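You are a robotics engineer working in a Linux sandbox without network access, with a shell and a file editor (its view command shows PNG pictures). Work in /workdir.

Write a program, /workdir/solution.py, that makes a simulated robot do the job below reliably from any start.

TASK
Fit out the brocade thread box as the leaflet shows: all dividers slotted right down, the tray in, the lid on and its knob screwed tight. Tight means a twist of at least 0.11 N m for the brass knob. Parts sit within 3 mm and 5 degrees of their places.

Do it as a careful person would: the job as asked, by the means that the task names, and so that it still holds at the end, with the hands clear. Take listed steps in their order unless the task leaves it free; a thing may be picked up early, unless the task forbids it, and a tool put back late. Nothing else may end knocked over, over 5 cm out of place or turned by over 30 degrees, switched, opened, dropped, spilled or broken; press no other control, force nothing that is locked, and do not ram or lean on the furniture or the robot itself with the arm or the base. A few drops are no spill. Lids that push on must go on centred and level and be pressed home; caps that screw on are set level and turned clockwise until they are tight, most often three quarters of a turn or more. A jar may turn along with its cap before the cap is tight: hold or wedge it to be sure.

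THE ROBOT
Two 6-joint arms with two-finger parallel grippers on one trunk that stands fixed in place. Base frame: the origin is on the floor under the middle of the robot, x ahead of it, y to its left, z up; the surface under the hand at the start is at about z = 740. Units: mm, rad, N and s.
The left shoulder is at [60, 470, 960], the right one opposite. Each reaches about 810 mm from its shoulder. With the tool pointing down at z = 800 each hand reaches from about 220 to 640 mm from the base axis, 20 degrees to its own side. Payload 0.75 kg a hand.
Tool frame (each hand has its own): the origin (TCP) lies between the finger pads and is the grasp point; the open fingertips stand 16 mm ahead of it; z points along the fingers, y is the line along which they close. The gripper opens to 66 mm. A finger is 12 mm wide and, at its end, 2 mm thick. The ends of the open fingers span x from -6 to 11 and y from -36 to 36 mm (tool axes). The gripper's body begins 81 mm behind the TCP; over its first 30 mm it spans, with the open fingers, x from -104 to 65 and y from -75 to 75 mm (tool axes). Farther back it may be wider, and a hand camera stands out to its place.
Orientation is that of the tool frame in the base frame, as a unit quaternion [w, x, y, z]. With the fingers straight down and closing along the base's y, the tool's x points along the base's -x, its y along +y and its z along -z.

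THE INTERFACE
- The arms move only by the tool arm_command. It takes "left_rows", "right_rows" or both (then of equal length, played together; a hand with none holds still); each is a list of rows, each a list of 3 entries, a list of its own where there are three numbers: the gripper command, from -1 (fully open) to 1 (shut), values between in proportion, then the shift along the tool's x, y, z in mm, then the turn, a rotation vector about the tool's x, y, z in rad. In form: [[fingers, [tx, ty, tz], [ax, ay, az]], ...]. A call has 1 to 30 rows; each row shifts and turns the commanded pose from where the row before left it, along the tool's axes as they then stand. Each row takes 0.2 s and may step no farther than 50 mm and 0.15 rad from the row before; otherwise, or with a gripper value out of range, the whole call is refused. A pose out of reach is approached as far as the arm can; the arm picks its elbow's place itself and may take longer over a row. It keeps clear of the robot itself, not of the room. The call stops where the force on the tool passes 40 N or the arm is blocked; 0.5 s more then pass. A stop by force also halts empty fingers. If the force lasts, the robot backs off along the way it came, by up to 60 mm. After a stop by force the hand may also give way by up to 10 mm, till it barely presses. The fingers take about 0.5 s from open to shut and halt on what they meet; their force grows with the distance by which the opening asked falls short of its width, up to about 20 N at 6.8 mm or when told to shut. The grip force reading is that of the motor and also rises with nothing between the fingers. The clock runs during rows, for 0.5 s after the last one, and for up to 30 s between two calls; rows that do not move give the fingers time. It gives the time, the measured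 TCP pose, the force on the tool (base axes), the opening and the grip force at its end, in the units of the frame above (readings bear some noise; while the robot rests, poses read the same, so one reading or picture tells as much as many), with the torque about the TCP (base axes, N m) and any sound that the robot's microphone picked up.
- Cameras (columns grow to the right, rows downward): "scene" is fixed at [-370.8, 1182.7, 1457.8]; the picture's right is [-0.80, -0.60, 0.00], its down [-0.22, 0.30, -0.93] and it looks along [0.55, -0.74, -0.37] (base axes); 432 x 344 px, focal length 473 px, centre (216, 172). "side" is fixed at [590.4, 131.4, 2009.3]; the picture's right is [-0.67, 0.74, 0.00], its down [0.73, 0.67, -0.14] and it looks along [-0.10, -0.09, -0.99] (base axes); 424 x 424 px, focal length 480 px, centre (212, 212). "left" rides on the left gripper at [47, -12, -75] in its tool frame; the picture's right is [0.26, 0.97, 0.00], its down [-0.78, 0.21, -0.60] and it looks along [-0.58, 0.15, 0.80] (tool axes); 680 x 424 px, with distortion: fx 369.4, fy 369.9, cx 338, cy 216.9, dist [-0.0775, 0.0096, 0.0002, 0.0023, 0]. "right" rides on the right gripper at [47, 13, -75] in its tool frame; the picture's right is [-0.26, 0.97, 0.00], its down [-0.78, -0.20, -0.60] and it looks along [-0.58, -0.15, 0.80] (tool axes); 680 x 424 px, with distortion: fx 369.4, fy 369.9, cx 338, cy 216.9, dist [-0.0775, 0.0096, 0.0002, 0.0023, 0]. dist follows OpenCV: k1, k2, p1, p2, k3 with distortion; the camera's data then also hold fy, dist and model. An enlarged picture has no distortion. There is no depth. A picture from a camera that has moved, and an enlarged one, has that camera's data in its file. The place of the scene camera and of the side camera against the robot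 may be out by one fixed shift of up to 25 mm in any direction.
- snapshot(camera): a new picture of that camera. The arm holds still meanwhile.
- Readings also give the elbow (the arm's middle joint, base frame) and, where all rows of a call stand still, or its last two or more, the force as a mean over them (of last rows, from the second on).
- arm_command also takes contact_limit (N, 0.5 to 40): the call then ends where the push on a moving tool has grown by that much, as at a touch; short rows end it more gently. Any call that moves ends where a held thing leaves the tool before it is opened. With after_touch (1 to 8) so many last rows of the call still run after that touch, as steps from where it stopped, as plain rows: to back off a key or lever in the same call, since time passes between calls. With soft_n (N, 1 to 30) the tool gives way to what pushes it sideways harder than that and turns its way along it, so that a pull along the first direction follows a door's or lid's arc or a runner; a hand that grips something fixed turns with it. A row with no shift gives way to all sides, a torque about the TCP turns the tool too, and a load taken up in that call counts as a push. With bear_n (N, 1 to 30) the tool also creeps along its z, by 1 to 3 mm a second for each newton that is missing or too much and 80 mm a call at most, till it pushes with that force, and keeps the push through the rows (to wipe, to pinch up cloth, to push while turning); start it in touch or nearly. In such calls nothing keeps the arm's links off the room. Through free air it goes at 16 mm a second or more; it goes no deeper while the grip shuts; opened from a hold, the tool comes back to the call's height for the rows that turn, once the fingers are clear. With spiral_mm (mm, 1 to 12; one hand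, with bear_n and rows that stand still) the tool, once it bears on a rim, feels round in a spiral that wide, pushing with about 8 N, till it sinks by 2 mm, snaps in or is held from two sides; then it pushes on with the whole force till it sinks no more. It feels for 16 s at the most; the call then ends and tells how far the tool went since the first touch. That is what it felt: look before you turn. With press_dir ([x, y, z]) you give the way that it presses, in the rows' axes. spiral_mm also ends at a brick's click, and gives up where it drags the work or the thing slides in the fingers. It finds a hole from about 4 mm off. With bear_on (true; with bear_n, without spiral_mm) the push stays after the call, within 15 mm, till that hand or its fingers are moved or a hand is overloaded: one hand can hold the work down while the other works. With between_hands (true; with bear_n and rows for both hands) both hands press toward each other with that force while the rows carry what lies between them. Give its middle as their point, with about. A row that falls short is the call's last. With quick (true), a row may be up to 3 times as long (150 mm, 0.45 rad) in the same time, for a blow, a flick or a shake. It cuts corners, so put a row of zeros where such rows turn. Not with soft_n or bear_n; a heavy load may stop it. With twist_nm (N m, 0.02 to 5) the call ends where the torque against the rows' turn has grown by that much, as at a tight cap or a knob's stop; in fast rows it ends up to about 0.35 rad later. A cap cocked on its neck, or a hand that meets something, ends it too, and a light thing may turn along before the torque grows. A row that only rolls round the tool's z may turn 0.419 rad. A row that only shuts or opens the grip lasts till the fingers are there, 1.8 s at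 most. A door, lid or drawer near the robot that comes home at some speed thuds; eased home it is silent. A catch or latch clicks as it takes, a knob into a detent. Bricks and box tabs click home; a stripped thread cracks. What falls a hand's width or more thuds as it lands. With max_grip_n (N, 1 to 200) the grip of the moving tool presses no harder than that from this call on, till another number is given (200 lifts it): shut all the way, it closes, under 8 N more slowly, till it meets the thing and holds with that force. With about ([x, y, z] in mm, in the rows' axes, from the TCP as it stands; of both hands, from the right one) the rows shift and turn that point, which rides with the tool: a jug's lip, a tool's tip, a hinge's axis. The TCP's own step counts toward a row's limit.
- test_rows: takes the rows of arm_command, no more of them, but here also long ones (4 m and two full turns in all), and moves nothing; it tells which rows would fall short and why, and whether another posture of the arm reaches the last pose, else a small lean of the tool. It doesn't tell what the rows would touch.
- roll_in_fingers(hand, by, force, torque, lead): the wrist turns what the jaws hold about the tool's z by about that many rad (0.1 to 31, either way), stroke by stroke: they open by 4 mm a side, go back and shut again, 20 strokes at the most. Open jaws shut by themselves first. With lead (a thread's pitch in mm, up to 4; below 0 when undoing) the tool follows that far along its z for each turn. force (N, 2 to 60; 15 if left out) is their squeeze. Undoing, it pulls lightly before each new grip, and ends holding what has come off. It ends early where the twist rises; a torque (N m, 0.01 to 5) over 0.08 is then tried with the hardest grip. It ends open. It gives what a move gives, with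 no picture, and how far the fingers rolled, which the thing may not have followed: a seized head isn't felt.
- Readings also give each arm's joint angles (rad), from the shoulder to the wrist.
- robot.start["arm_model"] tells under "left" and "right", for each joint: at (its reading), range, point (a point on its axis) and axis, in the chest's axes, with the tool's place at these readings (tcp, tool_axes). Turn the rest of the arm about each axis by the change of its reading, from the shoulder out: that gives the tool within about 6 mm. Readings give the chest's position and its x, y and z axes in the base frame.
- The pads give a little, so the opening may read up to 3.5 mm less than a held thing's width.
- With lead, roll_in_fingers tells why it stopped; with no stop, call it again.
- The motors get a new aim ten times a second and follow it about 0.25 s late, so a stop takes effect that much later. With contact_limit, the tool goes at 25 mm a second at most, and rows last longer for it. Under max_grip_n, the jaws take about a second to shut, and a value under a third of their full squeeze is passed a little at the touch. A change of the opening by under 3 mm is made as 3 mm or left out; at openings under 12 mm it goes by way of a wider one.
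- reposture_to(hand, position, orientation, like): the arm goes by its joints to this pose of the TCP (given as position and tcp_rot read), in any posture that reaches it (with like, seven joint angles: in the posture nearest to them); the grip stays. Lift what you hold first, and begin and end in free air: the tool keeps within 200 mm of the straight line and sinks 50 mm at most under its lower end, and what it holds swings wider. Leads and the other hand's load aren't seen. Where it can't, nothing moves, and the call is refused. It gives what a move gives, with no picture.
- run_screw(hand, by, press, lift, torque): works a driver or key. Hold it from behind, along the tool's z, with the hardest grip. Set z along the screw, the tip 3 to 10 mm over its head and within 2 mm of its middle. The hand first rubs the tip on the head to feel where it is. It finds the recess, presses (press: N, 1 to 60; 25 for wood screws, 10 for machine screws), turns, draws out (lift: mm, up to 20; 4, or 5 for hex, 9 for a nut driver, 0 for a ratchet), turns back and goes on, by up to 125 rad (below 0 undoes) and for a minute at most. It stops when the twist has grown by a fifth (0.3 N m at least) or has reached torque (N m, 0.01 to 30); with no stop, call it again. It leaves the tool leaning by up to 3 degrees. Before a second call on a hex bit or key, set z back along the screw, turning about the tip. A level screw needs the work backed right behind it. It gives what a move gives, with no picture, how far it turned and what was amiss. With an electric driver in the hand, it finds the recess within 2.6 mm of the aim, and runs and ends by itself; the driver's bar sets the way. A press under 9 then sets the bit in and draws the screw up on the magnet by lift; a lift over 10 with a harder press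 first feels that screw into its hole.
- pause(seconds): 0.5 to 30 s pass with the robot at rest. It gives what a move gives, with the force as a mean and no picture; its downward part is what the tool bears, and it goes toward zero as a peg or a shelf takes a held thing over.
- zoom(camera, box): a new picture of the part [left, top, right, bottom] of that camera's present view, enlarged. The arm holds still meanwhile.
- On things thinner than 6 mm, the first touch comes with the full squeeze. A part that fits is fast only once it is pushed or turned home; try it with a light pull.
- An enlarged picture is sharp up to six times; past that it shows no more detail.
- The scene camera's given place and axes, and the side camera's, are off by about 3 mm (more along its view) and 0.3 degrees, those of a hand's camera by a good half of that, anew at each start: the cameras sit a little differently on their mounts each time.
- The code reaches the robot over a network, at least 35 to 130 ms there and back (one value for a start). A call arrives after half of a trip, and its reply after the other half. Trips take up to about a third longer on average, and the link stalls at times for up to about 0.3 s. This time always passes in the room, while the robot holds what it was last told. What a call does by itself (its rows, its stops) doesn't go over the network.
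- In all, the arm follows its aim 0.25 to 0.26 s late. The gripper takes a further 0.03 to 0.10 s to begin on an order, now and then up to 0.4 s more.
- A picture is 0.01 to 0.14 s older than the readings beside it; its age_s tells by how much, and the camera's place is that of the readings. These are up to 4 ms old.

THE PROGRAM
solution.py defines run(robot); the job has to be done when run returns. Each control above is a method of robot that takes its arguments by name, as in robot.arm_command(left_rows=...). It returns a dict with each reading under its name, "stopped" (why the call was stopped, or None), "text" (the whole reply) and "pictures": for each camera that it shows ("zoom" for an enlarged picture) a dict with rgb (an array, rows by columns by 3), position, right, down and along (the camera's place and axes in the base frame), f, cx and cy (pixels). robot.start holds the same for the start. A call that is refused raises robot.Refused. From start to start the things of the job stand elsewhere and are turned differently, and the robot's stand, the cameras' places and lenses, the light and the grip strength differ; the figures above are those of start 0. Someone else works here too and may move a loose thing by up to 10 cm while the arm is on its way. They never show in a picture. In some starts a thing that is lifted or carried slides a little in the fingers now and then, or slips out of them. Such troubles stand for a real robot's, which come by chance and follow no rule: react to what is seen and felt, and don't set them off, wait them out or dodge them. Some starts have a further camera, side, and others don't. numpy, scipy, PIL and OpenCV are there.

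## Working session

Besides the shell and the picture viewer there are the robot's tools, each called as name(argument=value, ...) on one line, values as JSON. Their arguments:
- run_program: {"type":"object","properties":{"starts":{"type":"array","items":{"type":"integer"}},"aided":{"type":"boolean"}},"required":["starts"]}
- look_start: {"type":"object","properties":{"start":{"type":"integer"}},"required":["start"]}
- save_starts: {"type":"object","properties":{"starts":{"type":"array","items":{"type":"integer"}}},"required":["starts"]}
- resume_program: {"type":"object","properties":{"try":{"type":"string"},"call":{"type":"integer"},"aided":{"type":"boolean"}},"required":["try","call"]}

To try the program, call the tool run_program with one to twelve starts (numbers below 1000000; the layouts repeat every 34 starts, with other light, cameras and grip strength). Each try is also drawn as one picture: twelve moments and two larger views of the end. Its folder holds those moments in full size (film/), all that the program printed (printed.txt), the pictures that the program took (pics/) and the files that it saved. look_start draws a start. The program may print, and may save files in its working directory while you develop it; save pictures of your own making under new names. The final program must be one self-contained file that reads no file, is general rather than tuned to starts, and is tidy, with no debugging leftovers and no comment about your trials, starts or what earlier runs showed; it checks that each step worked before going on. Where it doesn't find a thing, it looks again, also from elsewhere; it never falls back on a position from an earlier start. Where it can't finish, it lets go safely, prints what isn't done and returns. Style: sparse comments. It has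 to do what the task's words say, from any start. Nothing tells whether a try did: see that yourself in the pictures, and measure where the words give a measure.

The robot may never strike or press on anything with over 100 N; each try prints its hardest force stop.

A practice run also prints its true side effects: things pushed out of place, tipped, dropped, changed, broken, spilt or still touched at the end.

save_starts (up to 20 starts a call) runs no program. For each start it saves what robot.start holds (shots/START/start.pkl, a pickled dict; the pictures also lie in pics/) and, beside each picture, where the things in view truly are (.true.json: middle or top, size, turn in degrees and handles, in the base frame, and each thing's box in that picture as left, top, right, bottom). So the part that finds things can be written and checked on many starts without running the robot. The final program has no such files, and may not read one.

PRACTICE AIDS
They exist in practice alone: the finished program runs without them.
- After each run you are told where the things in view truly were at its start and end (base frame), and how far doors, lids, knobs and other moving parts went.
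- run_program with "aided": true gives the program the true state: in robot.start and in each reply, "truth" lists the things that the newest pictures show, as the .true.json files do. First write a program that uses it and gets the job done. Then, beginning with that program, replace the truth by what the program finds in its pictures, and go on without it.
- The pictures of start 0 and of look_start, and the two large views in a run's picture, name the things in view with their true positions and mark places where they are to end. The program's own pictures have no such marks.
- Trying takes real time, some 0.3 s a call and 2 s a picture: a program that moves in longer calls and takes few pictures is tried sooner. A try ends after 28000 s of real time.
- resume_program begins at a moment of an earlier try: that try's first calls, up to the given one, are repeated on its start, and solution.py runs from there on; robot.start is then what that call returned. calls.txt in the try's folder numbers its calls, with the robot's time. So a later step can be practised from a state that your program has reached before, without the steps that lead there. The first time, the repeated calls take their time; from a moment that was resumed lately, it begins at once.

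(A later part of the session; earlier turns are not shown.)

```bash
cd /workdir && cat src/g_job.py
```

```text
# ---------------------------------------------------------------- the job

# The near end of the rack's outer rail, by which the board is drawn, and the radius at which its friction acts.
STUB, DRAG_RADIUS = np.array([RAILS_AT[0], -156., 3.]), 235.
# The room that the hands need between the box and other things.
ROOM = {'long': 22., 'cross': 22., 'low': 22., 'tray': 12., 'lid': 12., 'knob': 38., 'rack': 10.}


class Job(Hands):
    """Brings the work within reach and fits the parts."""

    def __init__(self, robot):
        super().__init__(robot)
        self.parts, self.drawn = [], []

    def base_of(self, part):
        return {'low': self.tray, 'knob': self.lid}.get(part.kind, self.box)

    def seats_in_box(self, part):
        """The poses that a part may have in the finished box."""
        base, seat = self.base_of(part), SEATS[part.kind][self.of_kind(part.kind).index(part)]
        return turns_of(part.kind, seat if base is self.box else SEATS[base.kind][0] @ seat)

    def efforts(self, kind, starts, ends, upright=False):
        """What it costs to take a part from a start to one of the ends, by [start,] arm, end and grasp."""
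        grasps, costs = grasps_of(kind, upright)
        return np.stack([costs + arm.strain(starts[..., None, None, :, :] @ grasps, 30)
                         + arm.strain(ends[..., None, :, :] @ grasps, HOLDS[kind][4]) for arm in self.arms], -3)

    def barred(self, part, upright=False):
        """For each grasp, infinite if the hand would meet another thing on its way there, else zero."""
        _, depth, width, _, _ = HOLDS[part.hold]
        points = np.vstack([apply(t.T, t.shape.points) for t in self.things if t is not part and t.carrier is not part
                            and not (part.hold in DIVIDERS and t.kind in (*DIVIDERS, 'rack') and not t.done)])
        if part is not self.lid:
            points = np.vstack([points, apply(self.lid.T, (LID[2] + STUD) * UP)])
        points = points[np.linalg.norm(points - part.p, axis=1) < 260]
        return np.array([np.inf if clashes(T, width + 14, points) or clashes(raised(T, depth + 40), OPEN, points) else 0
                         for T in part.T @ grasps_of(part.hold, upright)[0]])

    def choose(self, part, ends, upright=False):
        """The best arm, grasp and end for taking a part to one of the ends, or None."""
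        costs = self.efforts(part.hold, part.T, ends, upright) + self.barred(part, upright)
        grasps = grasps_of(part.hold, upright)[0]
        for index in np.argsort(costs, axis=None)[:np.isfinite(costs).sum()]:
            a, end, g = np.unravel_index(index, costs.shape)
            arm, T, U = self.arms[a], part.T @ grasps[g], ends[end] @ grasps[g]
            if arm.can(T, U, *[arm.drawn_in(raised(V, 130)) for V in (T, U)]):
                log('=====', part.kind, arm.name, 'cost %.1f' % costs[a, end, g], 'lean %.0f' % (180 - tilt_of(grasps[g])))  #dev
                return arm, grasps[g], end
        return None

    def board_path(self, shift):
        """The poses that the rack goes through when its stub is drawn by that shift."""
        path, n = [self.rack.T], int(np.linalg.norm(shift) / 40) + 1
        for _ in range(n):
            stub = apply(path[-1], STUB)
            r = stub - apply(path[-1], np.r_[BOARD.mean(0), STUB[2]])
            turn = np.cross(r, shift / n) / (DRAG_RADIUS ** 2 + r @ r)
            path.append(pose(shift / n) @ about(stub, turn) @ path[-1])
        return path

    def pick_cost(self, M):
        """How ill the parts would lie for the arms after a displacement M."""
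        total = 0
        for part in self.parts:
            grasps, costs = grasps_of(part.hold)
            total += min((costs + arm.strain(M @ part.T @ grasps, 30)).min() for arm in self.arms)
        return total

    def draw_board(self):
        """Draws the board nearer if the parts on it are too far out."""
        home, shifts = self.rack.T, grid((-160, -40), (-15, 101), 20)
        paths = [(np.linalg.norm(shift) / 4 + 25, self.board_path(shift)) for shift in shifts]
        paths.sort(key=lambda o: o[0] + self.pick_cost(o[1][-1] @ inv(home)))
        options = []
        for cost, path in [(0, [home])] + paths:
            self.rack.put(path[-1])
            if np.isfinite(self.pick_cost(np.eye(4))):
                options.append((cost + self.box_places()[0][0], path))
            if sum(np.isfinite(o[0]) for o in options) > 4:
                break
        self.rack.put(home)
        cost, path = min(options, key=lambda o: o[0], default=(0, [home]))
        log('draw', cost, [round(o[0]) for o in options if np.isfinite(o[0])], show(path[-1] @ inv(path[0])), apply(path[-1], STUB) - apply(path[0], STUB))  #dev
        if len(path) > 1:
            self.drawn = path
            self.move_board(path[1:])
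            on_board = self.box.rel
            self.locate(self.box)
            self.rack.put(self.box.T @ inv(on_board))
            self.box.rel = on_board

    def move_board(self, path):
        grasp = pinch(STUB, np.pi / 2, 0)
        arm = self.nearer(self.rack.p)
        self.park(arm.mate)
        view = self.survey(arm, apply(self.rack.T, (0, -80, 0)), 0, 330)
        found = self.measure(view, self.rack, (3., 1.), (1., .3))
        if found.good(.45, 40):
            grasp = inv(self.rack.T) @ self.grounded(view, self.rack, found.T) @ grasp
        self.drag(arm, self.rack, grasp, RAIL[0], path)

    def locate(self, thing):
        """Measures a standing thing that has been moved."""
        view = self.survey(self.nearer(thing.p), thing.p, 0, 400)
        found = self.measure(view, thing, (8., 4.), tries=4)
        if found.good(*SEARCH[thing.kind][3:5]):
            thing.put(self.grounded(view, thing, found.T))
        else:
            self.find(thing, [view])

    def fitting_costs(self, places):
        """What it costs to fit all parts with the box at each of these places."""
        total = np.zeros(len(places))
        for part in self.parts:
            open_ = np.isfinite(total)
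            ends, upright = places[open_, None] @ self.seats_in_box(part), part is self.knob
            costs = self.efforts(part.hold, part.T, ends, upright).min((1, 2, 3))
            if part is self.knob:
                grasps = grasps_of('knob', True)[0]
                costs = np.min([costs] + [arm.strain(ends[:, :1] @ grasps, 30).min(1) + 30 for arm in self.arms], 0)
            total[open_] += costs
        return total

    def box_places(self):
        """The places that the box can be slid to, with their costs, best first; None stands for where it is."""
        box = self.box
        options = [(self.fitting_costs(box.T[None])[0], None)]
        shifts = grid((-260, -200), (30, 200), 12)
        shifts = shifts[self.inside(box.p + shifts) > 45]
        for turn in np.radians([-24, -12, 0, 12, 24]):
            free, knob_free = np.ones((2, len(shifts)), bool)
            for share in (.25, .5, .75, 1):
                ghost = Thing('box', box.T @ turned((0, 0, 0), turn * share))
                for thing in self.things:
                    if thing is not box:
                        mask = knob_free if thing is self.knob else free
                        mask &= gap(ghost, thing, share * shifts) > (ROOM[thing.kind] if share == 1 else 6)
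            places = shifted(ghost.T, shifts[free])
            costs = self.fitting_costs(places) + 20 + 20 * ~knob_free[free] + np.linalg.norm(shifts[free], axis=1) / 25
            options += zip(costs + abs(turn) * 12 + np.maximum(70 - self.inside(places[:, :3, 3]), 0) / 4, places)
        return sorted(options, key=lambda o: o[0])

    def wall_hold(self, to):
        """The best arm and grasp on a wall for sliding the box to that pose, or None."""
        way, options = unit(offset(self.box.T, to)[:3]), []
        for yaw, side, shift, lean in product(np.arange(4) * np.pi / 2, (1, -1), (0, -20, -40), (10, 22, 34)):
            along, out = rot([0, 0, yaw]).T[:2]
            point = side * out * (BOX - WALL) / 2 + shift * along + (BOX[2] - 18) * UP
            grasp = pinch(point, yaw, lean)
            for arm in self.arms:
                cost = arm.strain(np.array([self.box.T, to]) @ grasp, 26).sum() + abs(np.cross(point, way)[2]) + lean / 2
                options += [(cost, arm, grasp)] if np.isfinite(cost) else []
        options.sort(key=lambda o: o[0])
        return next(((arm, grasp) for _, arm, grasp in options if arm.can(self.box.T @ grasp, to @ grasp)), None)

    def slide_box(self):
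        """Slides the box to where both arms reach it; false if it is there already."""
        for cost, to in self.box_places():
            log('box place', cost, None if to is None else show(to))  #dev
            if not np.isfinite(cost):
                raise Trouble('there is no place for the box from which all parts are within reach')
            if to is None:
                return False
            if self.wall_hold(to):
                break
        knob, ghosts = self.knob, [Thing('box', between(self.box.T, to, s)) for s in np.linspace(0, 1, 7)]
        for hops in range(4):
            clear = min(gap(ghost, knob) for ghost in ghosts) > 5 and gap(ghosts[-1], knob) > ROOM['knob'] - 8
            handy = np.isfinite(self.efforts('knob', knob.T, to @ self.seats_in_box(knob), True)).any()
            if clear and (handy or hops > 1):
                arm, grasp = self.wall_hold(to)
                self.park(arm.mate)
                self.drag(arm, self.box, grasp, WALL, [to])
                self.locate(self.box)
                return True
            self.retry(knob, lambda: self.set_aside(knob, ghosts))
        raise Trouble('the knob stays in the way of the box')

    def set_aside(self, part, boxes):
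        """Moves a part to a spot clear of the boxes from which it can be fitted to the last, or toward such a spot."""
        spots = grid((200, -600), (820, 560), 15, self.floor)
        spots = spots[self.inside(spots) > (27 if part is self.knob else 45)]
        others = [t for t in self.things if t is not part and not t.done] + [self.rest]
        seats, upright = boxes[-1].T @ self.seats_in_box(part), part is self.knob
        fittings = seats[:, None] @ grasps_of(part.hold, upright)[0]
        fitters = [arm for arm in self.arms if np.isfinite(arm.strain(fittings, 30)).any()]
        options, barred, (grasps, leans) = [], self.barred(part), grasps_of(part.hold)
        for turn in np.arange(8) * np.pi / 4:
            ghost = Thing(part.kind, turned((0, 0, 0), turn))
            room = np.min([gap(ghost, t, spots) - (25 if t is self.box else 0) for t in others], 0)
            free, places, room = spots[room > 12], shifted(ghost.T, spots[room > 12]), room[room > 12]
            later = self.efforts(part.hold, places, seats, upright).min((1, 2, 3))
            margin = np.min([gap(ghost, box, free) for box in boxes] + [gap(ghost, boxes[-1], free) - 25], 0)
            later[margin < 15] = np.inf
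            later += np.maximum(40 - margin, 0) / 2
            for arm in fitters:
                leeway = gap(ghost, self.box, free + 90 * unit((arm.shoulder - free) * [1, 1, 0]))
                relay = 60 + (leans + arm.strain(places[:, None] @ grasps, 30)).min(1)
                later = np.where(leeway > 45, np.minimum(later, relay), later)
            costs = (self.efforts(part.hold, part.T, places) + barred).min((0, 2)) + later
            options += zip(costs + np.maximum(40 - room, 0) / 2, places)
        for cost, T in sorted(options, key=lambda o: o[0])[:40]:
            way = np.isfinite(cost) and self.choose(part, T[None])
            if way:
                log('aside', cost, show(T))  #dev
                self.park(way[0].mate)
                self.take(way[0], part, way[1])
                self.set_down(way[0], part, T)
                return True
        raise Trouble(f'the {part.kind} is out of reach')

    def retry(self, part, attempt):
        """Repeats an attempt till it works, and looks for the part again whenever it was lost."""
        for _ in range(6):
            try:
                if attempt():
                    return
            except Lost as lost:
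                log('LOST', lost)  #dev
                print(f'Looking for the {part.kind} again: {lost}.')
                self.recover(part)
        raise Trouble(f'the {part.kind} could not be fitted')

    def recover(self, part):
        if part.carrier is not self.rack:
            part.attach(self.rack)
        for arm in self.arms:
            if arm.T[2, 3] < CLEAR - 20:
                arm.grip(HOLDS[part.hold][2] + 14)
                self.leave(arm)
            arm.width = OPEN
        if part.kind in DIVIDERS:
            part.hold = part.kind
            self.find_fallen(part)
        else:
            part.resting = True
            self.find(part)

    def take_lying(self, arm, card, grasp):
        """Lifts a lying divider by its edges and takes it back from the other hand by that grasp.

        If the fingers have no room beside it, it is only pushed clear, and the result is false."""
        card.hold, lying = card.kind + BY_EDGES, card.T
        grasps, costs = grasps_of(card.hold)
        costs = costs + arm.strain(lying @ grasps, 30) + np.where((lying @ grasps)[:, 2, 2] < -.75, 0, np.inf)
        for shift in sorted(grid((-28, -28), (29, 29), 7), key=np.linalg.norm):
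            card.put(pose(shift) @ lying)
            free = costs + self.barred(card)
            if np.isfinite(free).any():
                break
        else:
            raise Trouble(f'a fallen {card.kind} divider cannot be reached')
        card.put(lying)
        log('lying', shift, free.min(), grasps[free.argmin()][:3, 3])  #dev
        self.park(arm.mate)
        if shift.any():
            self.push(arm, card, shift + 4 * unit(shift), lying @ grasps[costs.argmin()])
            self.recover(card)
            return False
        self.take(arm, card, grasps[free.argmin()])
        self.hand_over(card, end_grasp(card.kind))
        self.hand_over(card, grasp)
        return True

    def right_knob(self, knob):
        """Turns a toppled knob to its next resting state and sets it on the lid, or only moves it to where that can be done."""
        tilt = KNOB_RESTS[knob.hold]
        spots = [apply(self.lid.T, (x, y, LID[2])) for x, y in product((-70, -42, 0, 42, 70), (-42, 0, 42)) if x or y]
        places = np.array([turned(p, yaw) for p, yaw in product(spots, np.arange(12) * np.pi / 6)])
        turn = toppled(max(tilt - LEANS[0] + LEANS[1], 0)) @ inv(toppled(tilt))
        ends, then = places @ turn, 'sideways knob' if tilt > 90 else 'knob'
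        way = self.choose(knob, ends, True)
        if way is None:
            costs = self.efforts(knob.hold, places, places[:, None] @ turn, True).min((1, 2, 3))
            ends, then = places[costs < costs.min() + 10], knob.hold
            way = self.choose(knob, ends)
        if way is None:
            raise Trouble('the toppled knob is out of reach')
        arm, grasp, i = way
        self.park(arm.mate)
        self.take(arm, knob, grasp)
        change = toppled(tilt) @ inv(toppled(KNOB_RESTS[then]))
        knob.hold, knob.rel = then, knob.rel @ change
        self.set_down(arm, knob, ends[i] @ change)

    def fit_part(self, part):
        base = self.base_of(part)
        taken = [t.p for t in self.of_kind(part.kind) if t.done and t is not part]
        free = [s for s in SEATS[part.kind] if all(np.linalg.norm(apply(base.T, s[:3, 3]) - p) > 15 for p in taken)]
        # The seats farthest from the watching hand come first, so that no divider hides the next.
        watcher = self.nearer(part.p).mate.shoulder
        seats = turns_of(part.kind, max(free, key=lambda s: np.linalg.norm(apply(base.T, s[:3, 3]) - watcher)))
        lying = part.kind in DIVIDERS and part.T[2, 2] < .85
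        way = self.choose(Thing(part.kind, level(part.T)) if lying else part, base.T @ seats, part is self.knob)
        if way is None:
            if part.kind in DIVIDERS or part is self.lid:
                raise Trouble(f'the {part.kind} is out of reach')
            return not self.set_aside(part, [self.box])
        arm, grasp, i = way
        if lying and not self.take_lying(arm, part, grasp):
            return False
        if part is self.knob:
            self.park(arm.mate)
        else:
            self.watch(arm.mate)
        if not lying:
            self.take(arm, part, grasp)
        place = {'tray': self.lower_in, 'lid': self.put_lid, 'knob': self.screw_on}.get(part.kind, self.slot_in)
        try:
            place(arm, part, base, seats[i])
        except Slipped:
            if part is self.knob or np.linalg.norm((part.p - apply(base.T, seats[i][:3, 3]))[:2]) > 15:
                raise
            self.let_go(arm, part, base, seats[i])
            self.leave(arm)
        part.done = part is self.knob or (self.lid_seated() if part is self.lid else self.seated(arm, part, seats[i]))
        return part.done

    def seated(self, arm, part, seat):
        """Looks whether a divider or the tray is right down: with the other hand's camera and, in doubt, with its own."""
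        near, wide = spread([1, 1, 3], [1, 1, 2]), spread([3, 3, 12], [7, 7, 3])
        for eye, own in ((arm.mate, near), (arm, near), (arm, wide)):
            if eye is arm:
                self.survey(arm, self.box.p, 0, 330)
            part.rel = seat
            seen = self.sight(eye, part.carrier, part, own)
            miss = apply(inv(seat) @ part.rel, part.shape.corners) - part.shape.corners
            log('SEATED?', part.kind, seen, miss.min(0), miss.max(0))  #dev
            if seen and (miss < 3.5).all() and (miss > [-3.5, -3.5, -6]).all():
                part.rel = seat
                return True
            if seen and eye is arm:
                return False
        raise Lost(f'the {part.kind} is not in its seat')

    def lid_seated(self):
        """Looks from both sides whether all corners of the lid are down."""
        box, lid = self.box, self.lid
        if lid.carrier is not box:
            return False
        seat = min(turns_of('lid', SEATS['lid'][0]), key=lambda s: abs(wrap(yaw_of(s) - yaw_of(lid.rel))))
        seen, places = [], []
        for eye in sorted(self.arms, key=lambda arm: arm is not self.watched):
            self.park(eye.mate)
            self.watch(eye, 50, 18)
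            lid.rel = seat
            if self.sight(eye, box, lid, spread([1, 1, 3], [1.5, 1.5, .5])):
                seen.append(lid.rel)
            places.append(level(box.T, BOX[2]))
        box.put(between(*places, .5))
        if not seen:
            raise Lost('the lid is not on the box')
        heights = [(apply(T, lid.shape.corners) - apply(seat, lid.shape.corners))[:, 2].max() for T in seen]
        log('LID?', np.round(heights, 1), show(places[0]), show(places[1]))  #dev
        lid.done = np.mean(heights) < 4.3
        lid.rel = seat if lid.done else between(seen[0], seen[-1], .5)
        return lid.done

    def work(self):
        self.look_around()
        self.parts = [t for kind in SEATS for t in self.of_kind(kind)]
        checkpoint(self, 'looked')  #dev
        self.arrange()

    def arrange(self):
        self.draw_board()
        for _ in range(3):
            if not self.slide_box():
                break
        if np.linalg.norm(self.box.p - self.places[0][:3, 3]) > 60:
            self.calibrate()
        self.finish()

    def finish(self):
        for part in self.parts:
            if not part.done:
                checkpoint(self, part.kind)  #dev
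                self.retry(part, lambda: self.fit_part(part))
        self.lid.hold, self.lid.done = 'lid by knob', False
        self.retry(self.lid, lambda: self.lid_seated() or self.fit_part(self.lid))
        checkpoint(self, 'end')  #dev

    def free_hand(self, arm):
        for part in self.things:
            if part.carrier is arm and arm.load:
                self.set_down(arm, part, part.origin)
        if arm.T[2, 3] < CLEAR - 20:
            arm.grip(min(arm.opening + 11, OPEN))
            self.leave(arm)

    def tidy_up(self):
        """Lets go of everything, pushes the board back and takes the hands away."""
        steps = [(self.free_hand, arm) for arm in self.arms]
        if self.drawn:
            steps.append((self.move_board, self.drawn[-2::-1]))
        for step, argument in steps + [(self.park, arm) for arm in self.arms]:
            try:
                step(argument)
            except Exception as trouble:
                log('TIDY', trouble)  #dev
                print('While tidying up:', trouble)


def run(robot):
    job = Job(robot)
    try:
        job.work()
    except Exception as trouble:
        log(_tb.format_exc())  #dev
        print('Stopped:', trouble)
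    job.tidy_up()
    leans(job, 'tidied')  #dev
    left = [part.kind for part in job.parts if not part.done] if job.parts else list(SEATS)
    print('Not fitted: ' + ', '.join(left) if left else 'All parts are fitted and the knob is tight.')
```

```bash
cd /workdir && cat mk.sh mkfinal.sh exp.py exp_right.py tools/ed.py tools/env.py; echo ------; cat /tmp/cv.py; echo -----; cat /tmp/sv.py
```

```text
#!/bin/sh
# usage: mk.sh [expfile] [statefile]
cd /workdir; cat src/[a-g]_*.py tools/hook.py ${1:-exp.py} tail.py > solution.py
[ -n "$2" ] && echo "STATE='$(cat $2)'" >> solution.py
python3 -m py_compile solution.py
#!/bin/sh
cd /workdir; cat src/[a-g]_*.py | grep -v '#dev' > solution.py; python3 -m py_compile solution.py
main = run
def ktruth(c):
    for cam in ('scene', 'right', 'left'):
        t = [a for a in c.robot.snapshot(camera=cam).get('truth') or [] if a['name'] == 'brass knob']
        if t: return t[0]
def photos(c, p):
    ns = []
    for arm in c.arms:
        for turn, steep, d in ((-25, 70, 280), (25, 50, 280), (0, 62, 520))[:3 if arm is c.nearer(p) else 1]:
            try: ns.append(c.survey(arm, p - unit((p - arm.shoulder) * [1, 1, 0]) * 0, turn, d, steep, p + 30 * np.r_[np.eye(3), -np.eye(3)] if d < 500 else None).n)
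            except Trouble as e: log('no view', e)
    log('PHOTOS', c.knob.hold, show(c.knob.T), ns, ktruth(c))
def main(robot):
    c = restore(robot, STATE)
    for a in c.arms: a.__dict__.setdefault('gentle', False); a.read(robot.start); a.rebase(); a.width = OPEN
    knob = c.knob
    for a in c.arms: c.rise(a)
    t = ktruth(c); log(t)
    p = np.r_[np.array(t['centre'][:2]) - [3, 2], c.lid.p[2] + LID[2]]
    knob.hold = 'upturned knob'; knob.shape = SHAPES[knob.hold]
    knob.put(turned(p, c.nearer(p).bearing(p) + np.pi / 2))
    photos(c, p)
    for k in range(4):
        if knob.hold == 'knob': break
        c.right_knob(knob)
        log('AFTER', knob.hold, show(knob.T), ktruth(c))
        photos(c, knob.p)
        checkpoint(c, 'righted')
def sub(f, a, b, n=1):
    s = open(f).read()
    assert s.count(a) >= 1, (f, a)
    if n == 1: assert s.count(a) == 1, (f, a, s.count(a))
    open(f, 'w').write(s.replace(a, b))
def cut(f, a, b, new):
    s = open(f).read(); i = s.index(a); j = s.index(b, i + 1) if b else len(s)
    open(f, 'w').write(s[:i] + new + s[j:])
A, B, C, D, E, F, G = ['/workdir/src/' + n for n in ('a_geom.py', 'b_shapes.py', 'c_vision.py', 'd_arm.py', 'e_cell.py', 'f_hands.py', 'g_job.py')]
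import os, glob
os.makedirs('/tmp/envrun', exist_ok=True); os.chdir('/tmp/envrun')
exec(''.join(open(f).read() for f in sorted(glob.glob('/workdir/src/[a-g]_*.py'))) + open('/workdir/tools/hook.py').read())
def states(run, name):
    ns = [int(l.split()[-2]) for l in open(f'/workdir/runs/{run}/log.txt') if 'CHECKPOINT' in l and l.split()[-1] == name]
    return [restore(None, open(f'/workdir/runs/{run}/state{n:04d}.b64').read()) for n in ns]
def load_view(run, n, c=None):
    d = _pk.load(open(f'/workdir/runs/{run}/v{n:03d}.pkl', 'rb')); pic = dict(d['pic']); pic['rgb'] = cv2.imdecode(pic['rgb'], 1)
    v = View(pic); v.T, v.q = d['T'], d['q']; v.hide_fingers(d['hand'], d['opening']); v.truth = d['truth']; v.other = pose((0, 0, 3000))
    return v
------
exec(open('/workdir/tools/env.py').read())
import re, time
items = [('073_start169', n, None) for n in (93, 94, 95, 97, 98, 99, 100, 102, 103, 104)]
for f in sorted(glob.glob('/workdir/runs/065*/log.txt'))[:6]:
    run = f.split('/')[-2]; L = open(f).read()
    tail = L[re.search(r'CHECKPOINT \d+ knob', L).start():]
    items.append((run, int(re.search(r'fit v(\d+) knob', tail).group(1)), None))
ims = []
for run, n, _ in items:
    v = load_view(run, n); t = [a for a in v.truth if a['name'] == 'brass knob'][0]
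    p = np.r_[np.array(t['centre'][:2]) - [3, 2], 827 if t['centre'][2] > 800 else 745]
    t0 = time.time(); patch = brass_patch(v, p); out = {}
    for rest, tilt in KNOB_RESTS.items():
        out[rest] = max((cover(v, patch, turned(p, yaw), tilt) for yaw in (np.arange(36) * np.pi / 18 if tilt % 180 else [0])), key=lambda o: o[0])
    best = max(out, key=lambda k: out[k][0]); T = out[best][1]
    print(run, n, t['tilt'], t['yaw'], t['centre'], [round(float(o[0]), 2) for o in out.values()], show(T), 'bore %.2f' % bore(v, out['upturned knob'][1][:3, 3] + 18 * UP), '%.1fs' % (time.time() - t0))
    im = v.rgb[:, :, ::-1].astype(np.uint8).copy()
    cv2.drawContours(im, cv2.findContours(patch, cv2.RETR_EXTERNAL, cv2.CHAIN_APPROX_NONE)[0], -1, (255, 0, 0), 2)
    for piece in KNOB_BODY: cv2.polylines(im, [cv2.convexHull(np.int32(v.project(apply(T @ toppled(KNOB_RESTS[best]), piece))))], True, (0, 255, 0), 1)
    ims.append(cv2.resize(im, (340, 212), interpolation=cv2.INTER_AREA))
while len(ims) % 4: ims.append(ims[0] * 0)
cv2.imwrite('/tmp/m.png', np.vstack([np.hstack(ims[i:i + 4]) for i in range(0, len(ims), 4)]))
-----
exec(open('/workdir/tools/env.py').read())
import re
def spots(v, s=2.5):
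    y = yellowness(v); y = cv2.GaussianBlur(np.clip(y, .6, 1.7).astype(np.float32), (0, 0), s)
    top = (y == cv2.dilate(y, np.ones((25, 25), np.uint8))) & (y > .75)
    r, c = np.nonzero(top); o = np.argsort(-y[r, c])
    return np.c_[c, r][o], y[r, c][o]
seen = set()
for f in sorted(glob.glob('/workdir/runs/0[3-6]*/log.txt')):
    run = f.split('/')[-2]; st = int(run.split('start')[1])
    if st in seen or not os.path.exists(f[:-7] + 'v006.pkl') or not os.path.exists(f[:-7] + 'v001.pkl'): continue
    try: vs = [load_view(run, n) for n in range(1, 7)]
    except Exception as e: continue
    if not vs[0].truth: continue
    seen.add(st)
    ts = [a for v in vs for a in v.truth or [] if a['name'] == 'brass knob']
    if not ts: print(run, 'no truth'); continue
    p = np.array(ts[0]['centre']); out = []
    for v in vs:
        uv, y = spots(v); P = v.on_plane(uv, 755) if len(uv) else np.zeros((0, 3))
        ok = (P[:, 0] > 200) & (P[:, 0] < 760) & (np.abs(P[:, 1]) < 450); P, y = P[ok], y[ok]
        hit = np.linalg.norm((P - p)[:, :2], axis=1) < 50
        out.append('%4.2f/%4.2f' % (y[hit].max() if hit.any() else 0, y[~hit].max() if (~hit).any() else 0))
    print(run[4:].ljust(10), *out)
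```

```bash
cd /workdir && cat tools/hook.py; ls tools; ls runs | tail -20; diff src_v11/f_hands.py src/f_hands.py; diff src_v11/e_cell.py src/e_cell.py
```

```text
# ======== development hooks (never in the final program)
import pickle as _pk, time as _time, traceback as _tb
np.set_printoptions(precision=2, suppress=True, linewidth=200)
_LOG = open('log.txt', 'w'); _N = [0]; _TRUTH = {}; _T = [0.]
_KIND = {'low divider': 'low', 'cross divider': 'cross', 'long divider': 'long', 'lift-out tray': 'tray',
         'brocade thread box': 'box', 'brocade lid': 'lid', 'brass knob': 'knob'}
def log(*a):
    print('%6.1f c%d' % (_T[0], _TRUTH.get('calls', 0)), *a, file=_LOG, flush=True)
class Spy:
    def __init__(s, robot):
        s._r = robot; s.start = robot.start; s.Refused = robot.Refused; _TRUTH['now'] = robot.start.get('truth')
    def __getattr__(s, n):
        f = getattr(s._r, n)
        def call(**k):
            r = f(**k); _TRUTH['calls'] = _TRUTH.get('calls', 0) + 1; _TRUTH['reply'] = r
            _T[0] = r.get('t', _T[0])
            if r.get('truth'): _TRUTH['now'] = r['truth']
            if r.get('pictures'): _TRUTH['pic'] = next(iter(r['pictures'].values()))
            if r.get('stopped'): log('STOPPED', n, r['stopped'])
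            extra = [l for l in r['text'].split('\n') if not l.startswith(('t:', 'left', 'right', 'chest', 'arm_command stops so far', 'stops so far', 'stopped in')) and l.strip()]
            if extra and n not in ('snapshot', 'zoom'): log('TEXT', n, ' | '.join(extra)[:400])
            return r
        return call
def true_things():
    return [(_KIND[t['name']], turned([*t['centre'][:2], t['foot_top_z'][0]], np.radians(t['yaw'])), t) for t in _TRUTH['now'] or () if t['name'] in _KIND]
def show(T): return '%s yaw %.1f tilt %.1f' % (np.round(T[:3, 3], 1), np.degrees(yaw_of(T)), tilt_of(T))
def showd(d): return '%s %s' % (np.round(d[:3], 1), np.round(np.degrees(d[3:]), 1))
_view = Arm.view
def _v(self, reply):
    v = _view(self, reply); _N[0] += 1; v.n = _N[0]; v.canvas = v.rgb[:, :, ::-1].astype(np.uint8).copy()
    pic = dict(_TRUTH['pic']); pic['rgb'] = cv2.imencode('.png', np.asarray(pic['rgb']))[1]
    _pk.dump(dict(pic=pic, T=v.T, q=v.q, hand=self.name, opening=self.opening, truth=reply.get('truth')), open('v%03d.pkl' % v.n, 'wb'))
    cv2.imwrite('v%03d.jpg' % v.n, v.canvas)
    return v
Arm.view = _v
_fit = fit
def fit(views, shape, T0, cov, others=(), tries=2):
    f = _fit(views, shape, T0, cov, others, tries); v = views[0]
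    if hasattr(v, 'n'):
        kind = ([k for k in SHAPES if SHAPES[k] is shape] + ['?'])[0]
        tt = [(np.linalg.norm(T[:3, 3] - f.T[:3, 3]), t) for k, T, t in true_things() if k == kind]
        t = min(tt, key=lambda x: x[0])[1] if tt else None
        log('  fit v%03d %s %.2f/%d/%d' % (v.n, kind, f.score, f.count, f.shown), show(f.T), 'step', showd(offset(T0, f.T)),
            'true %s %s %s %s' % (t['centre'][:2], t['foot_top_z'][0], t['yaw'], t['tilt']) if t else '')
        for p in Edges(v, shape, f.T, others).uv:
            cv2.circle(v.canvas, tuple(np.rint(p * 16).astype(int)), 12, (0, 255, 255) if f.score > .5 else (0, 0, 255), -1, cv2.LINE_AA, 4)
        cv2.imwrite('v%03d.jpg' % v.n, v.canvas)
    return f
_cal = calibrate
def calibrate(arms, sightings, places):
    m = _cal(arms, sightings, places)
    if len(sightings) > 9:
        log('calib', [show(B) for B in places], m.round(1))
        for a in arms: log('  ', a.name, np.degrees(a.errors[:10]), a.errors[10:13], np.degrees(a.errors[13:]))
    return m
_rows = Arm.rows; _JL = []
def _r(self, rows, **o):
    r = _rows(self, rows, **o)
    _JL.append((self.name, self.solve(self.aim, self.q), self.q, self.chain(self.q)[1], r[self.name + '_force'], r[self.name + '_ft_torque'], r['stopped'], len(rows)))
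    _pk.dump(_JL, open('joints.pkl', 'wb'))
    return r
Arm.rows = _r

def checkpoint(c, name=''):
    import base64, zlib
    objs = c.arms + c.things + ([c.rest] if c.rest else [])
    def enc(v):
        if isinstance(v, (Thing, Arm)): return ('ref', [i for i, o in enumerate(objs) if o is v][0])
        if isinstance(v, list): return [enc(x) for x in v]
        if isinstance(v, tuple): return ('tuple', [enc(x) for x in v])
        if isinstance(v, View): return ('view', {k: x for k, x in v.__dict__.items() if k in ('h', 'w', 'f', 'c', 'dist', 'T')})
        return v
    dump = [{k: enc(v) for k, v in o.__dict__.items() if k not in ('robot', 'shape')} for o in objs + [c]]
    n = _TRUTH.get('calls', 0)
    open('state%04d.b64' % n, 'w').write(base64.b64encode(zlib.compress(_pk.dumps((dump, n, _N[0])))).decode())
    log('CHECKPOINT', n, name)
    if name in ('lid', 'knob', 'end'): leans(c, name)
def restore(robot, text):
    import base64, zlib
    dump, n, v = _pk.loads(zlib.decompress(base64.b64decode(text)))
    _TRUTH['calls'] = n; _N[0] = v
    objs = [Arm.__new__(Arm), Arm.__new__(Arm)] + [Thing(d['kind']) for d in dump[2:-1]] + [Job(robot) if 0 else Job.__new__(Job)]
    def dec(v):
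        if isinstance(v, list): return [dec(x) for x in v]
        if isinstance(v, tuple) and len(v) == 2 and isinstance(v[0], str):
            if v[0] == 'ref': return objs[v[1]]
            if v[0] == 'tuple': return tuple(dec(v[1]))
            w = View.__new__(View); w.__dict__.update(v[1]); return w
        return v
    for o, d in zip(objs, dump): o.__dict__.update({k: dec(v) for k, v in d.items()})
    for o in objs[:2] + objs[-1:]: o.robot = robot
    return objs[-1]
def tell(c, arm, s):
    t = None
    if _TRUTH.get('now'):
        arm.look()
        t = {k: x for k, T, x in true_things()}
        t = (np.array(t['knob']['centre']) - t['lid']['centre'], t['knob']['tilt'], t['lid']['centre'], t['lid']['tilt']) if 'knob' in t and 'lid' in t else None
    log('KNOB', s, np.round(c.knob.p - apply(c.lid.T, LID[2] * UP), 1), 't%.1f' % tilt_of(c.knob.T), arm.force, arm.opening, 'true', t)

def leans(c, s):
    if _TRUTH.get('now'):
        t = c.robot.snapshot(camera='scene').get('truth') or []
        log('LEANS', s, *[[a['tilt'] for a in sorted(t, key=lambda a: a['centre'][1]) if a['name'].startswith(k)] for k in ('low', 'cross', 'long', 'lift', 'brocade lid')])
def tilt_of(T): return np.degrees(np.arccos(np.clip(T[2, 2], -1, 1)))
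def truly(c, part, s):
    if _TRUTH.get('now'):
        t = [a for cam in ('scene', 'left') for a in c.robot.snapshot(camera=cam).get('truth') or [] if a['name'].startswith(part.kind)]
        if t:
            a = min(t, key=lambda a: np.linalg.norm(a['centre'] - part.middle))
            log('TRULY', s, part.kind, 'est-true', np.round(part.middle - a['centre'], 1), 'tilt %.0f/%s' % (tilt_of(part.T), a['tilt']), 'z', a['centre'][2])
dev.py
dropper.py
ed.py
env.py
ev.py
hook.py
jpg.py
lay.py
leanstat.py
lg.py
lg.sh
lowhist.py
mock.py
mockall.sh
mont.py
raw.py
rec.sh
tilts.py
065_start164
065_start165
065_start166
065_start167
065_start168
065_start169
065_start170
065_start171
065_start172
065_start173
065_start174
065_start175
066_start174
067_start174
068_start174
069_start174
070_start174
071_start174
072_start174
073_start169
17a18,19
>          'tipped knob': (18., 13., KNOB[0], 36, 26.), 'sideways knob': (18., 14., KNOB[0], 36, 26.),
>          'upturned knob': (12., 9.5, KNOB[0], 36, 26.),
18a21,22
> # How far the hand can lean over flat ground, toward its camera and away from it.
> LEANS = (45, -36)
56c60
<     """Ways to pinch a part, in its own frame, and what each costs."""
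---
>     """Ways to pinch a part, in its own frame, and what each costs; upright keeps to those for standing the knob up."""
60c64,67
<     turns, step = (2, 3) if kind in DIVIDERS or kind == 'tray' else (24, 9)
---
>     turns, step = (2, 3) if kind in DIVIDERS or kind == 'tray' else (2 if KNOB_RESTS.get(kind) else 24, 9)
>     ways = product(np.arange(turns) * 2 * np.pi / turns, [0] if upright else range(0, most + 1, step))
>     if upright and KNOB_RESTS.get(kind):
>         ways = zip((np.pi, 0), LEANS)
62c69
<     for yaw, lean in product(np.arange(turns) * 2 * np.pi / turns, [0] if upright else range(0, most + 1, step)):
---
>     for yaw, lean in ways:
64,66c71,73
<         point = rot([0, 0, yaw]) @ [depth / 2 * np.tan(a), 0, top - depth + 6 * np.sin(a)]
<         grasps.append(pinch(point, yaw, lean, 0. if kind == 'knob' else 3.))
<         costs.append((lean - (0 if kind == 'knob' else 9)) ** 2 / 25)
---
>         point = rot([0, 0, yaw]) @ [depth / 2 * np.tan(a), 0, top - depth + 6 * abs(np.sin(a))]
>         grasps.append(pinch(point, yaw, lean, 0. if kind in KNOB_RESTS else 3.))
>         costs.append((lean - (0 if kind in KNOB_RESTS else 9)) ** 2 / 25)
129c136,137
<         self.approach(arm, raised(part.T @ grasp, depth + 40))
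---
>         back = 30 * (part is self.knob)
>         self.approach(arm, backed(raised(part.T @ grasp, depth + 40 - back), back))
```

```bash
cd /workdir && python3 /tmp/cv.py; grep -v "  fit " runs/073_start169/log.txt | cut -c1-260 | head -60
```

```text
073_start169 93 180 -89.0 [346.0, -24.0, 838.0] [0.93, 0.94, 0.9, 0.94] [341.1 -27.6 827. ] yaw 0.0 tilt 0.0 bore 1.71 0.2s
073_start169 94 180 -89.0 [346.0, -24.0, 838.0] [0.88, 0.9, 0.92, 0.9] [337.3 -30.  827. ] yaw -140.0 tilt 0.0 bore 0.77 0.2s
073_start169 95 180 -89.0 [346.0, -24.0, 838.0] [0.89, 0.93, 0.93, 0.93] [340.8 -35.6 827. ] yaw -30.0 tilt 0.0 bore 1.23 0.2s
073_start169 97 180 -89.0 [346.0, -24.0, 838.0] [0.98, 0.96, 0.92, 0.99] [340.9 -27.7 827. ] yaw 0.0 tilt 0.0 bore 0.90 0.2s
073_start169 98 180 -89.0 [346.0, -24.0, 838.0] [0.93, 0.93, 0.8, 0.98] [340.5 -27.5 827. ] yaw 0.0 tilt 0.0 bore 0.18 0.2s
073_start169 99 90 122.0 [328.0, 100.0, 842.0] [0.82, 0.85, 0.85, 0.84] [327.2  99.5 827. ] yaw 30.0 tilt 0.0 bore -0.69 0.2s
073_start169 100 90 122.0 [328.0, 100.0, 842.0] [0.77, 0.84, 0.85, 0.78] [324.4  99.3 827. ] yaw 30.0 tilt 0.0 bore -0.27 0.2s
073_start169 102 90 122.0 [328.0, 100.0, 842.0] [0.86, 0.87, 0.86, 0.83] [325.2  97.8 827. ] yaw -110.0 tilt 0.0 bore -0.25 0.2s
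073_start169 103 90 122.0 [328.0, 100.0, 842.0] [0.7, 0.75, 0.93, 0.71] [326.9  98.4 827. ] yaw 30.0 tilt 0.0 bore -0.61 0.2s
073_start169 104 90 122.0 [328.0, 100.0, 842.0] [0.79, 0.84, 0.96, 0.81] [326.2  98.4 827. ] yaw 30.0 tilt 0.0 bore -1.04 0.2s
065_start164 93 0 -48.0 [334.0, 221.0, 755.0] [0.96, 0.95, 0.91, 0.95] [337.  217.7 745. ] yaw 0.0 tilt 0.0 bore -0.15 0.2s
065_start165 109 0 3.0 [331.0, -206.0, 755.0] [0.96, 0.95, 0.9, 0.95] [ 325.9 -207.1  745. ] yaw 0.0 tilt 0.0 bore -0.13 0.2s
065_start166 93 0 96.0 [312.0, -147.0, 755.0] [0.97, 0.96, 0.92, 0.95] [ 317.8 -149.9  745. ] yaw 0.0 tilt 0.0 bore -0.26 0.2s
065_start167 95 0 87.0 [346.0, -135.0, 755.0] [0.96, 0.95, 0.92, 0.95] [ 348.6 -135.2  745. ] yaw 0.0 tilt 0.0 bore -0.26 0.2s
065_start168 94 0 140.0 [378.0, 224.0, 755.0] [0.96, 0.95, 0.91, 0.96] [370.4 223.7 745. ] yaw 0.0 tilt 0.0 bore -0.12 0.2s
065_start169 93 0 18.0 [303.0, -142.0, 755.0] [0.97, 0.95, 0.91, 0.95] [ 296.5 -146.3  745. ] yaw 0.0 tilt 0.0 bore -0.20 0.2s
   0.0 c534 {'name': 'brass knob', 'centre': [346.0, -24.0, 838.0], 'size': [26.0, 26.0, 18.0], 'yaw': -89.0, 'tilt': 180, 'foot_top_z': [829.0, 847.0]}
1133.6 c550 PHOTOS upturned knob [343.  -26.  827.2] yaw 147.5 tilt 0.0 [93, 94, 95, 96] {'name': 'brass knob', 'centre': [346.0, -24.0, 838.0], 'size': [26.0, 26.0, 18.0], 'yaw': -89.0, 'tilt': 180, 'foot_top_z': [829.0, 847.0]}
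1133.6 c550 ===== knob right cost 60.7 lean 36
1146.9 c558    settle 0 [0.2 1.8 3.6] [ 0.4 -0.3 -0.1] [-0.8 -4.  -0.7]
1149.5 c559    settle 1 [1.  1.1 1.9] [ 0.4 -0.1  0. ] [-0.7 -1.9 -0.1]
1152.0 c560    settle 2 [0.4 1.8 2.5] [ 0.2 -0.1 -0. ] [-0.7 -2.6  0. ]
1155.0 c561    settle 0 [0.1 0.9 1.8] [ 0.1 -0.1  0.1] [-1.1 -4.5 -0.5]
1157.6 c562    settle 1 [ 0.6 -0.4 -0.6] [0.1 0.1 0. ] [-1.6 -4.6  0.2]
1157.6 c562 at grasp [0.3 0.  0.9] [ 0.  -0.2 -0. ]
1158.7 c563 shut 24.9 [-1.2 -3.  -0.2]
1161.2 c564 lift 24.9 [-2.6  1.6  4.4] [-0.3  0.  -0.1] [-0.8 -3.3 -1.8]
1171.4 c567    settle 0 [ 0.2 -2.4 -5.6] [ 0.1  0.3 -0.1] [-0.1  2.4 -1.1]
1174.0 c568    settle 1 [-2.4  0.9 -3. ] [-0.4  0.3  0.2] [ 0.3  2.1 -0.7]
1179.7 c573 AFTER sideways knob [328.8  95.3 828.2] yaw 30.2 tilt 0.0 {'name': 'brass knob', 'centre': [328.0, 100.0, 842.0], 'size': [26.0, 26.0, 18.0], 'yaw': 122.0, 'tilt': 90, 'foot_top_z': [823.0, 860.0]}
1209.1 c589 PHOTOS sideways knob [328.8  95.3 828.2] yaw 30.2 tilt 0.0 [99, 100, 101, 102] {'name': 'brass knob', 'centre': [328.0, 100.0, 842.0], 'size': [26.0, 26.0, 18.0], 'yaw': 122.0, 'tilt': 90, 'foot_top_z': [823.0, 860.0]}
1209.1 c589 CHECKPOINT 589 righted
1209.1 c589 ===== knob left cost 60.2 lean 36
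1224.0 c596 Traceback (most recent call last):
  File "solution.py", line 2346, in run
    try: main(Spy(robot))
         ~~~~^^^^^^^^^^^^
  File "solution.py", line 2341, in main
    c.right_knob(knob)
    ~~~~~~~~~~~~^^^^^^
  File "solution.py", line 2071, in right_knob
    self.take(arm, knob, grasp)
    ~~~~~~~~~^^^^^^^^^^^^^^^^^^
  File "solution.py", line 1375, in take
    self.check(arm, part, *((2., .7) if part.kind == 'lid' else (.7, .3)))
    ~~~~~~~~~~^^^^^^^^^^^^^^^^^^^^^^^^^^^^^^^^^^^^^^^^^^^^^^^^^^^^^^^^^^^^
  File "solution.py", line 1354, in check
    raise Lost(f'the {part.kind} is not where it was')
<run_path>.Lost: the knob is not where it was
```

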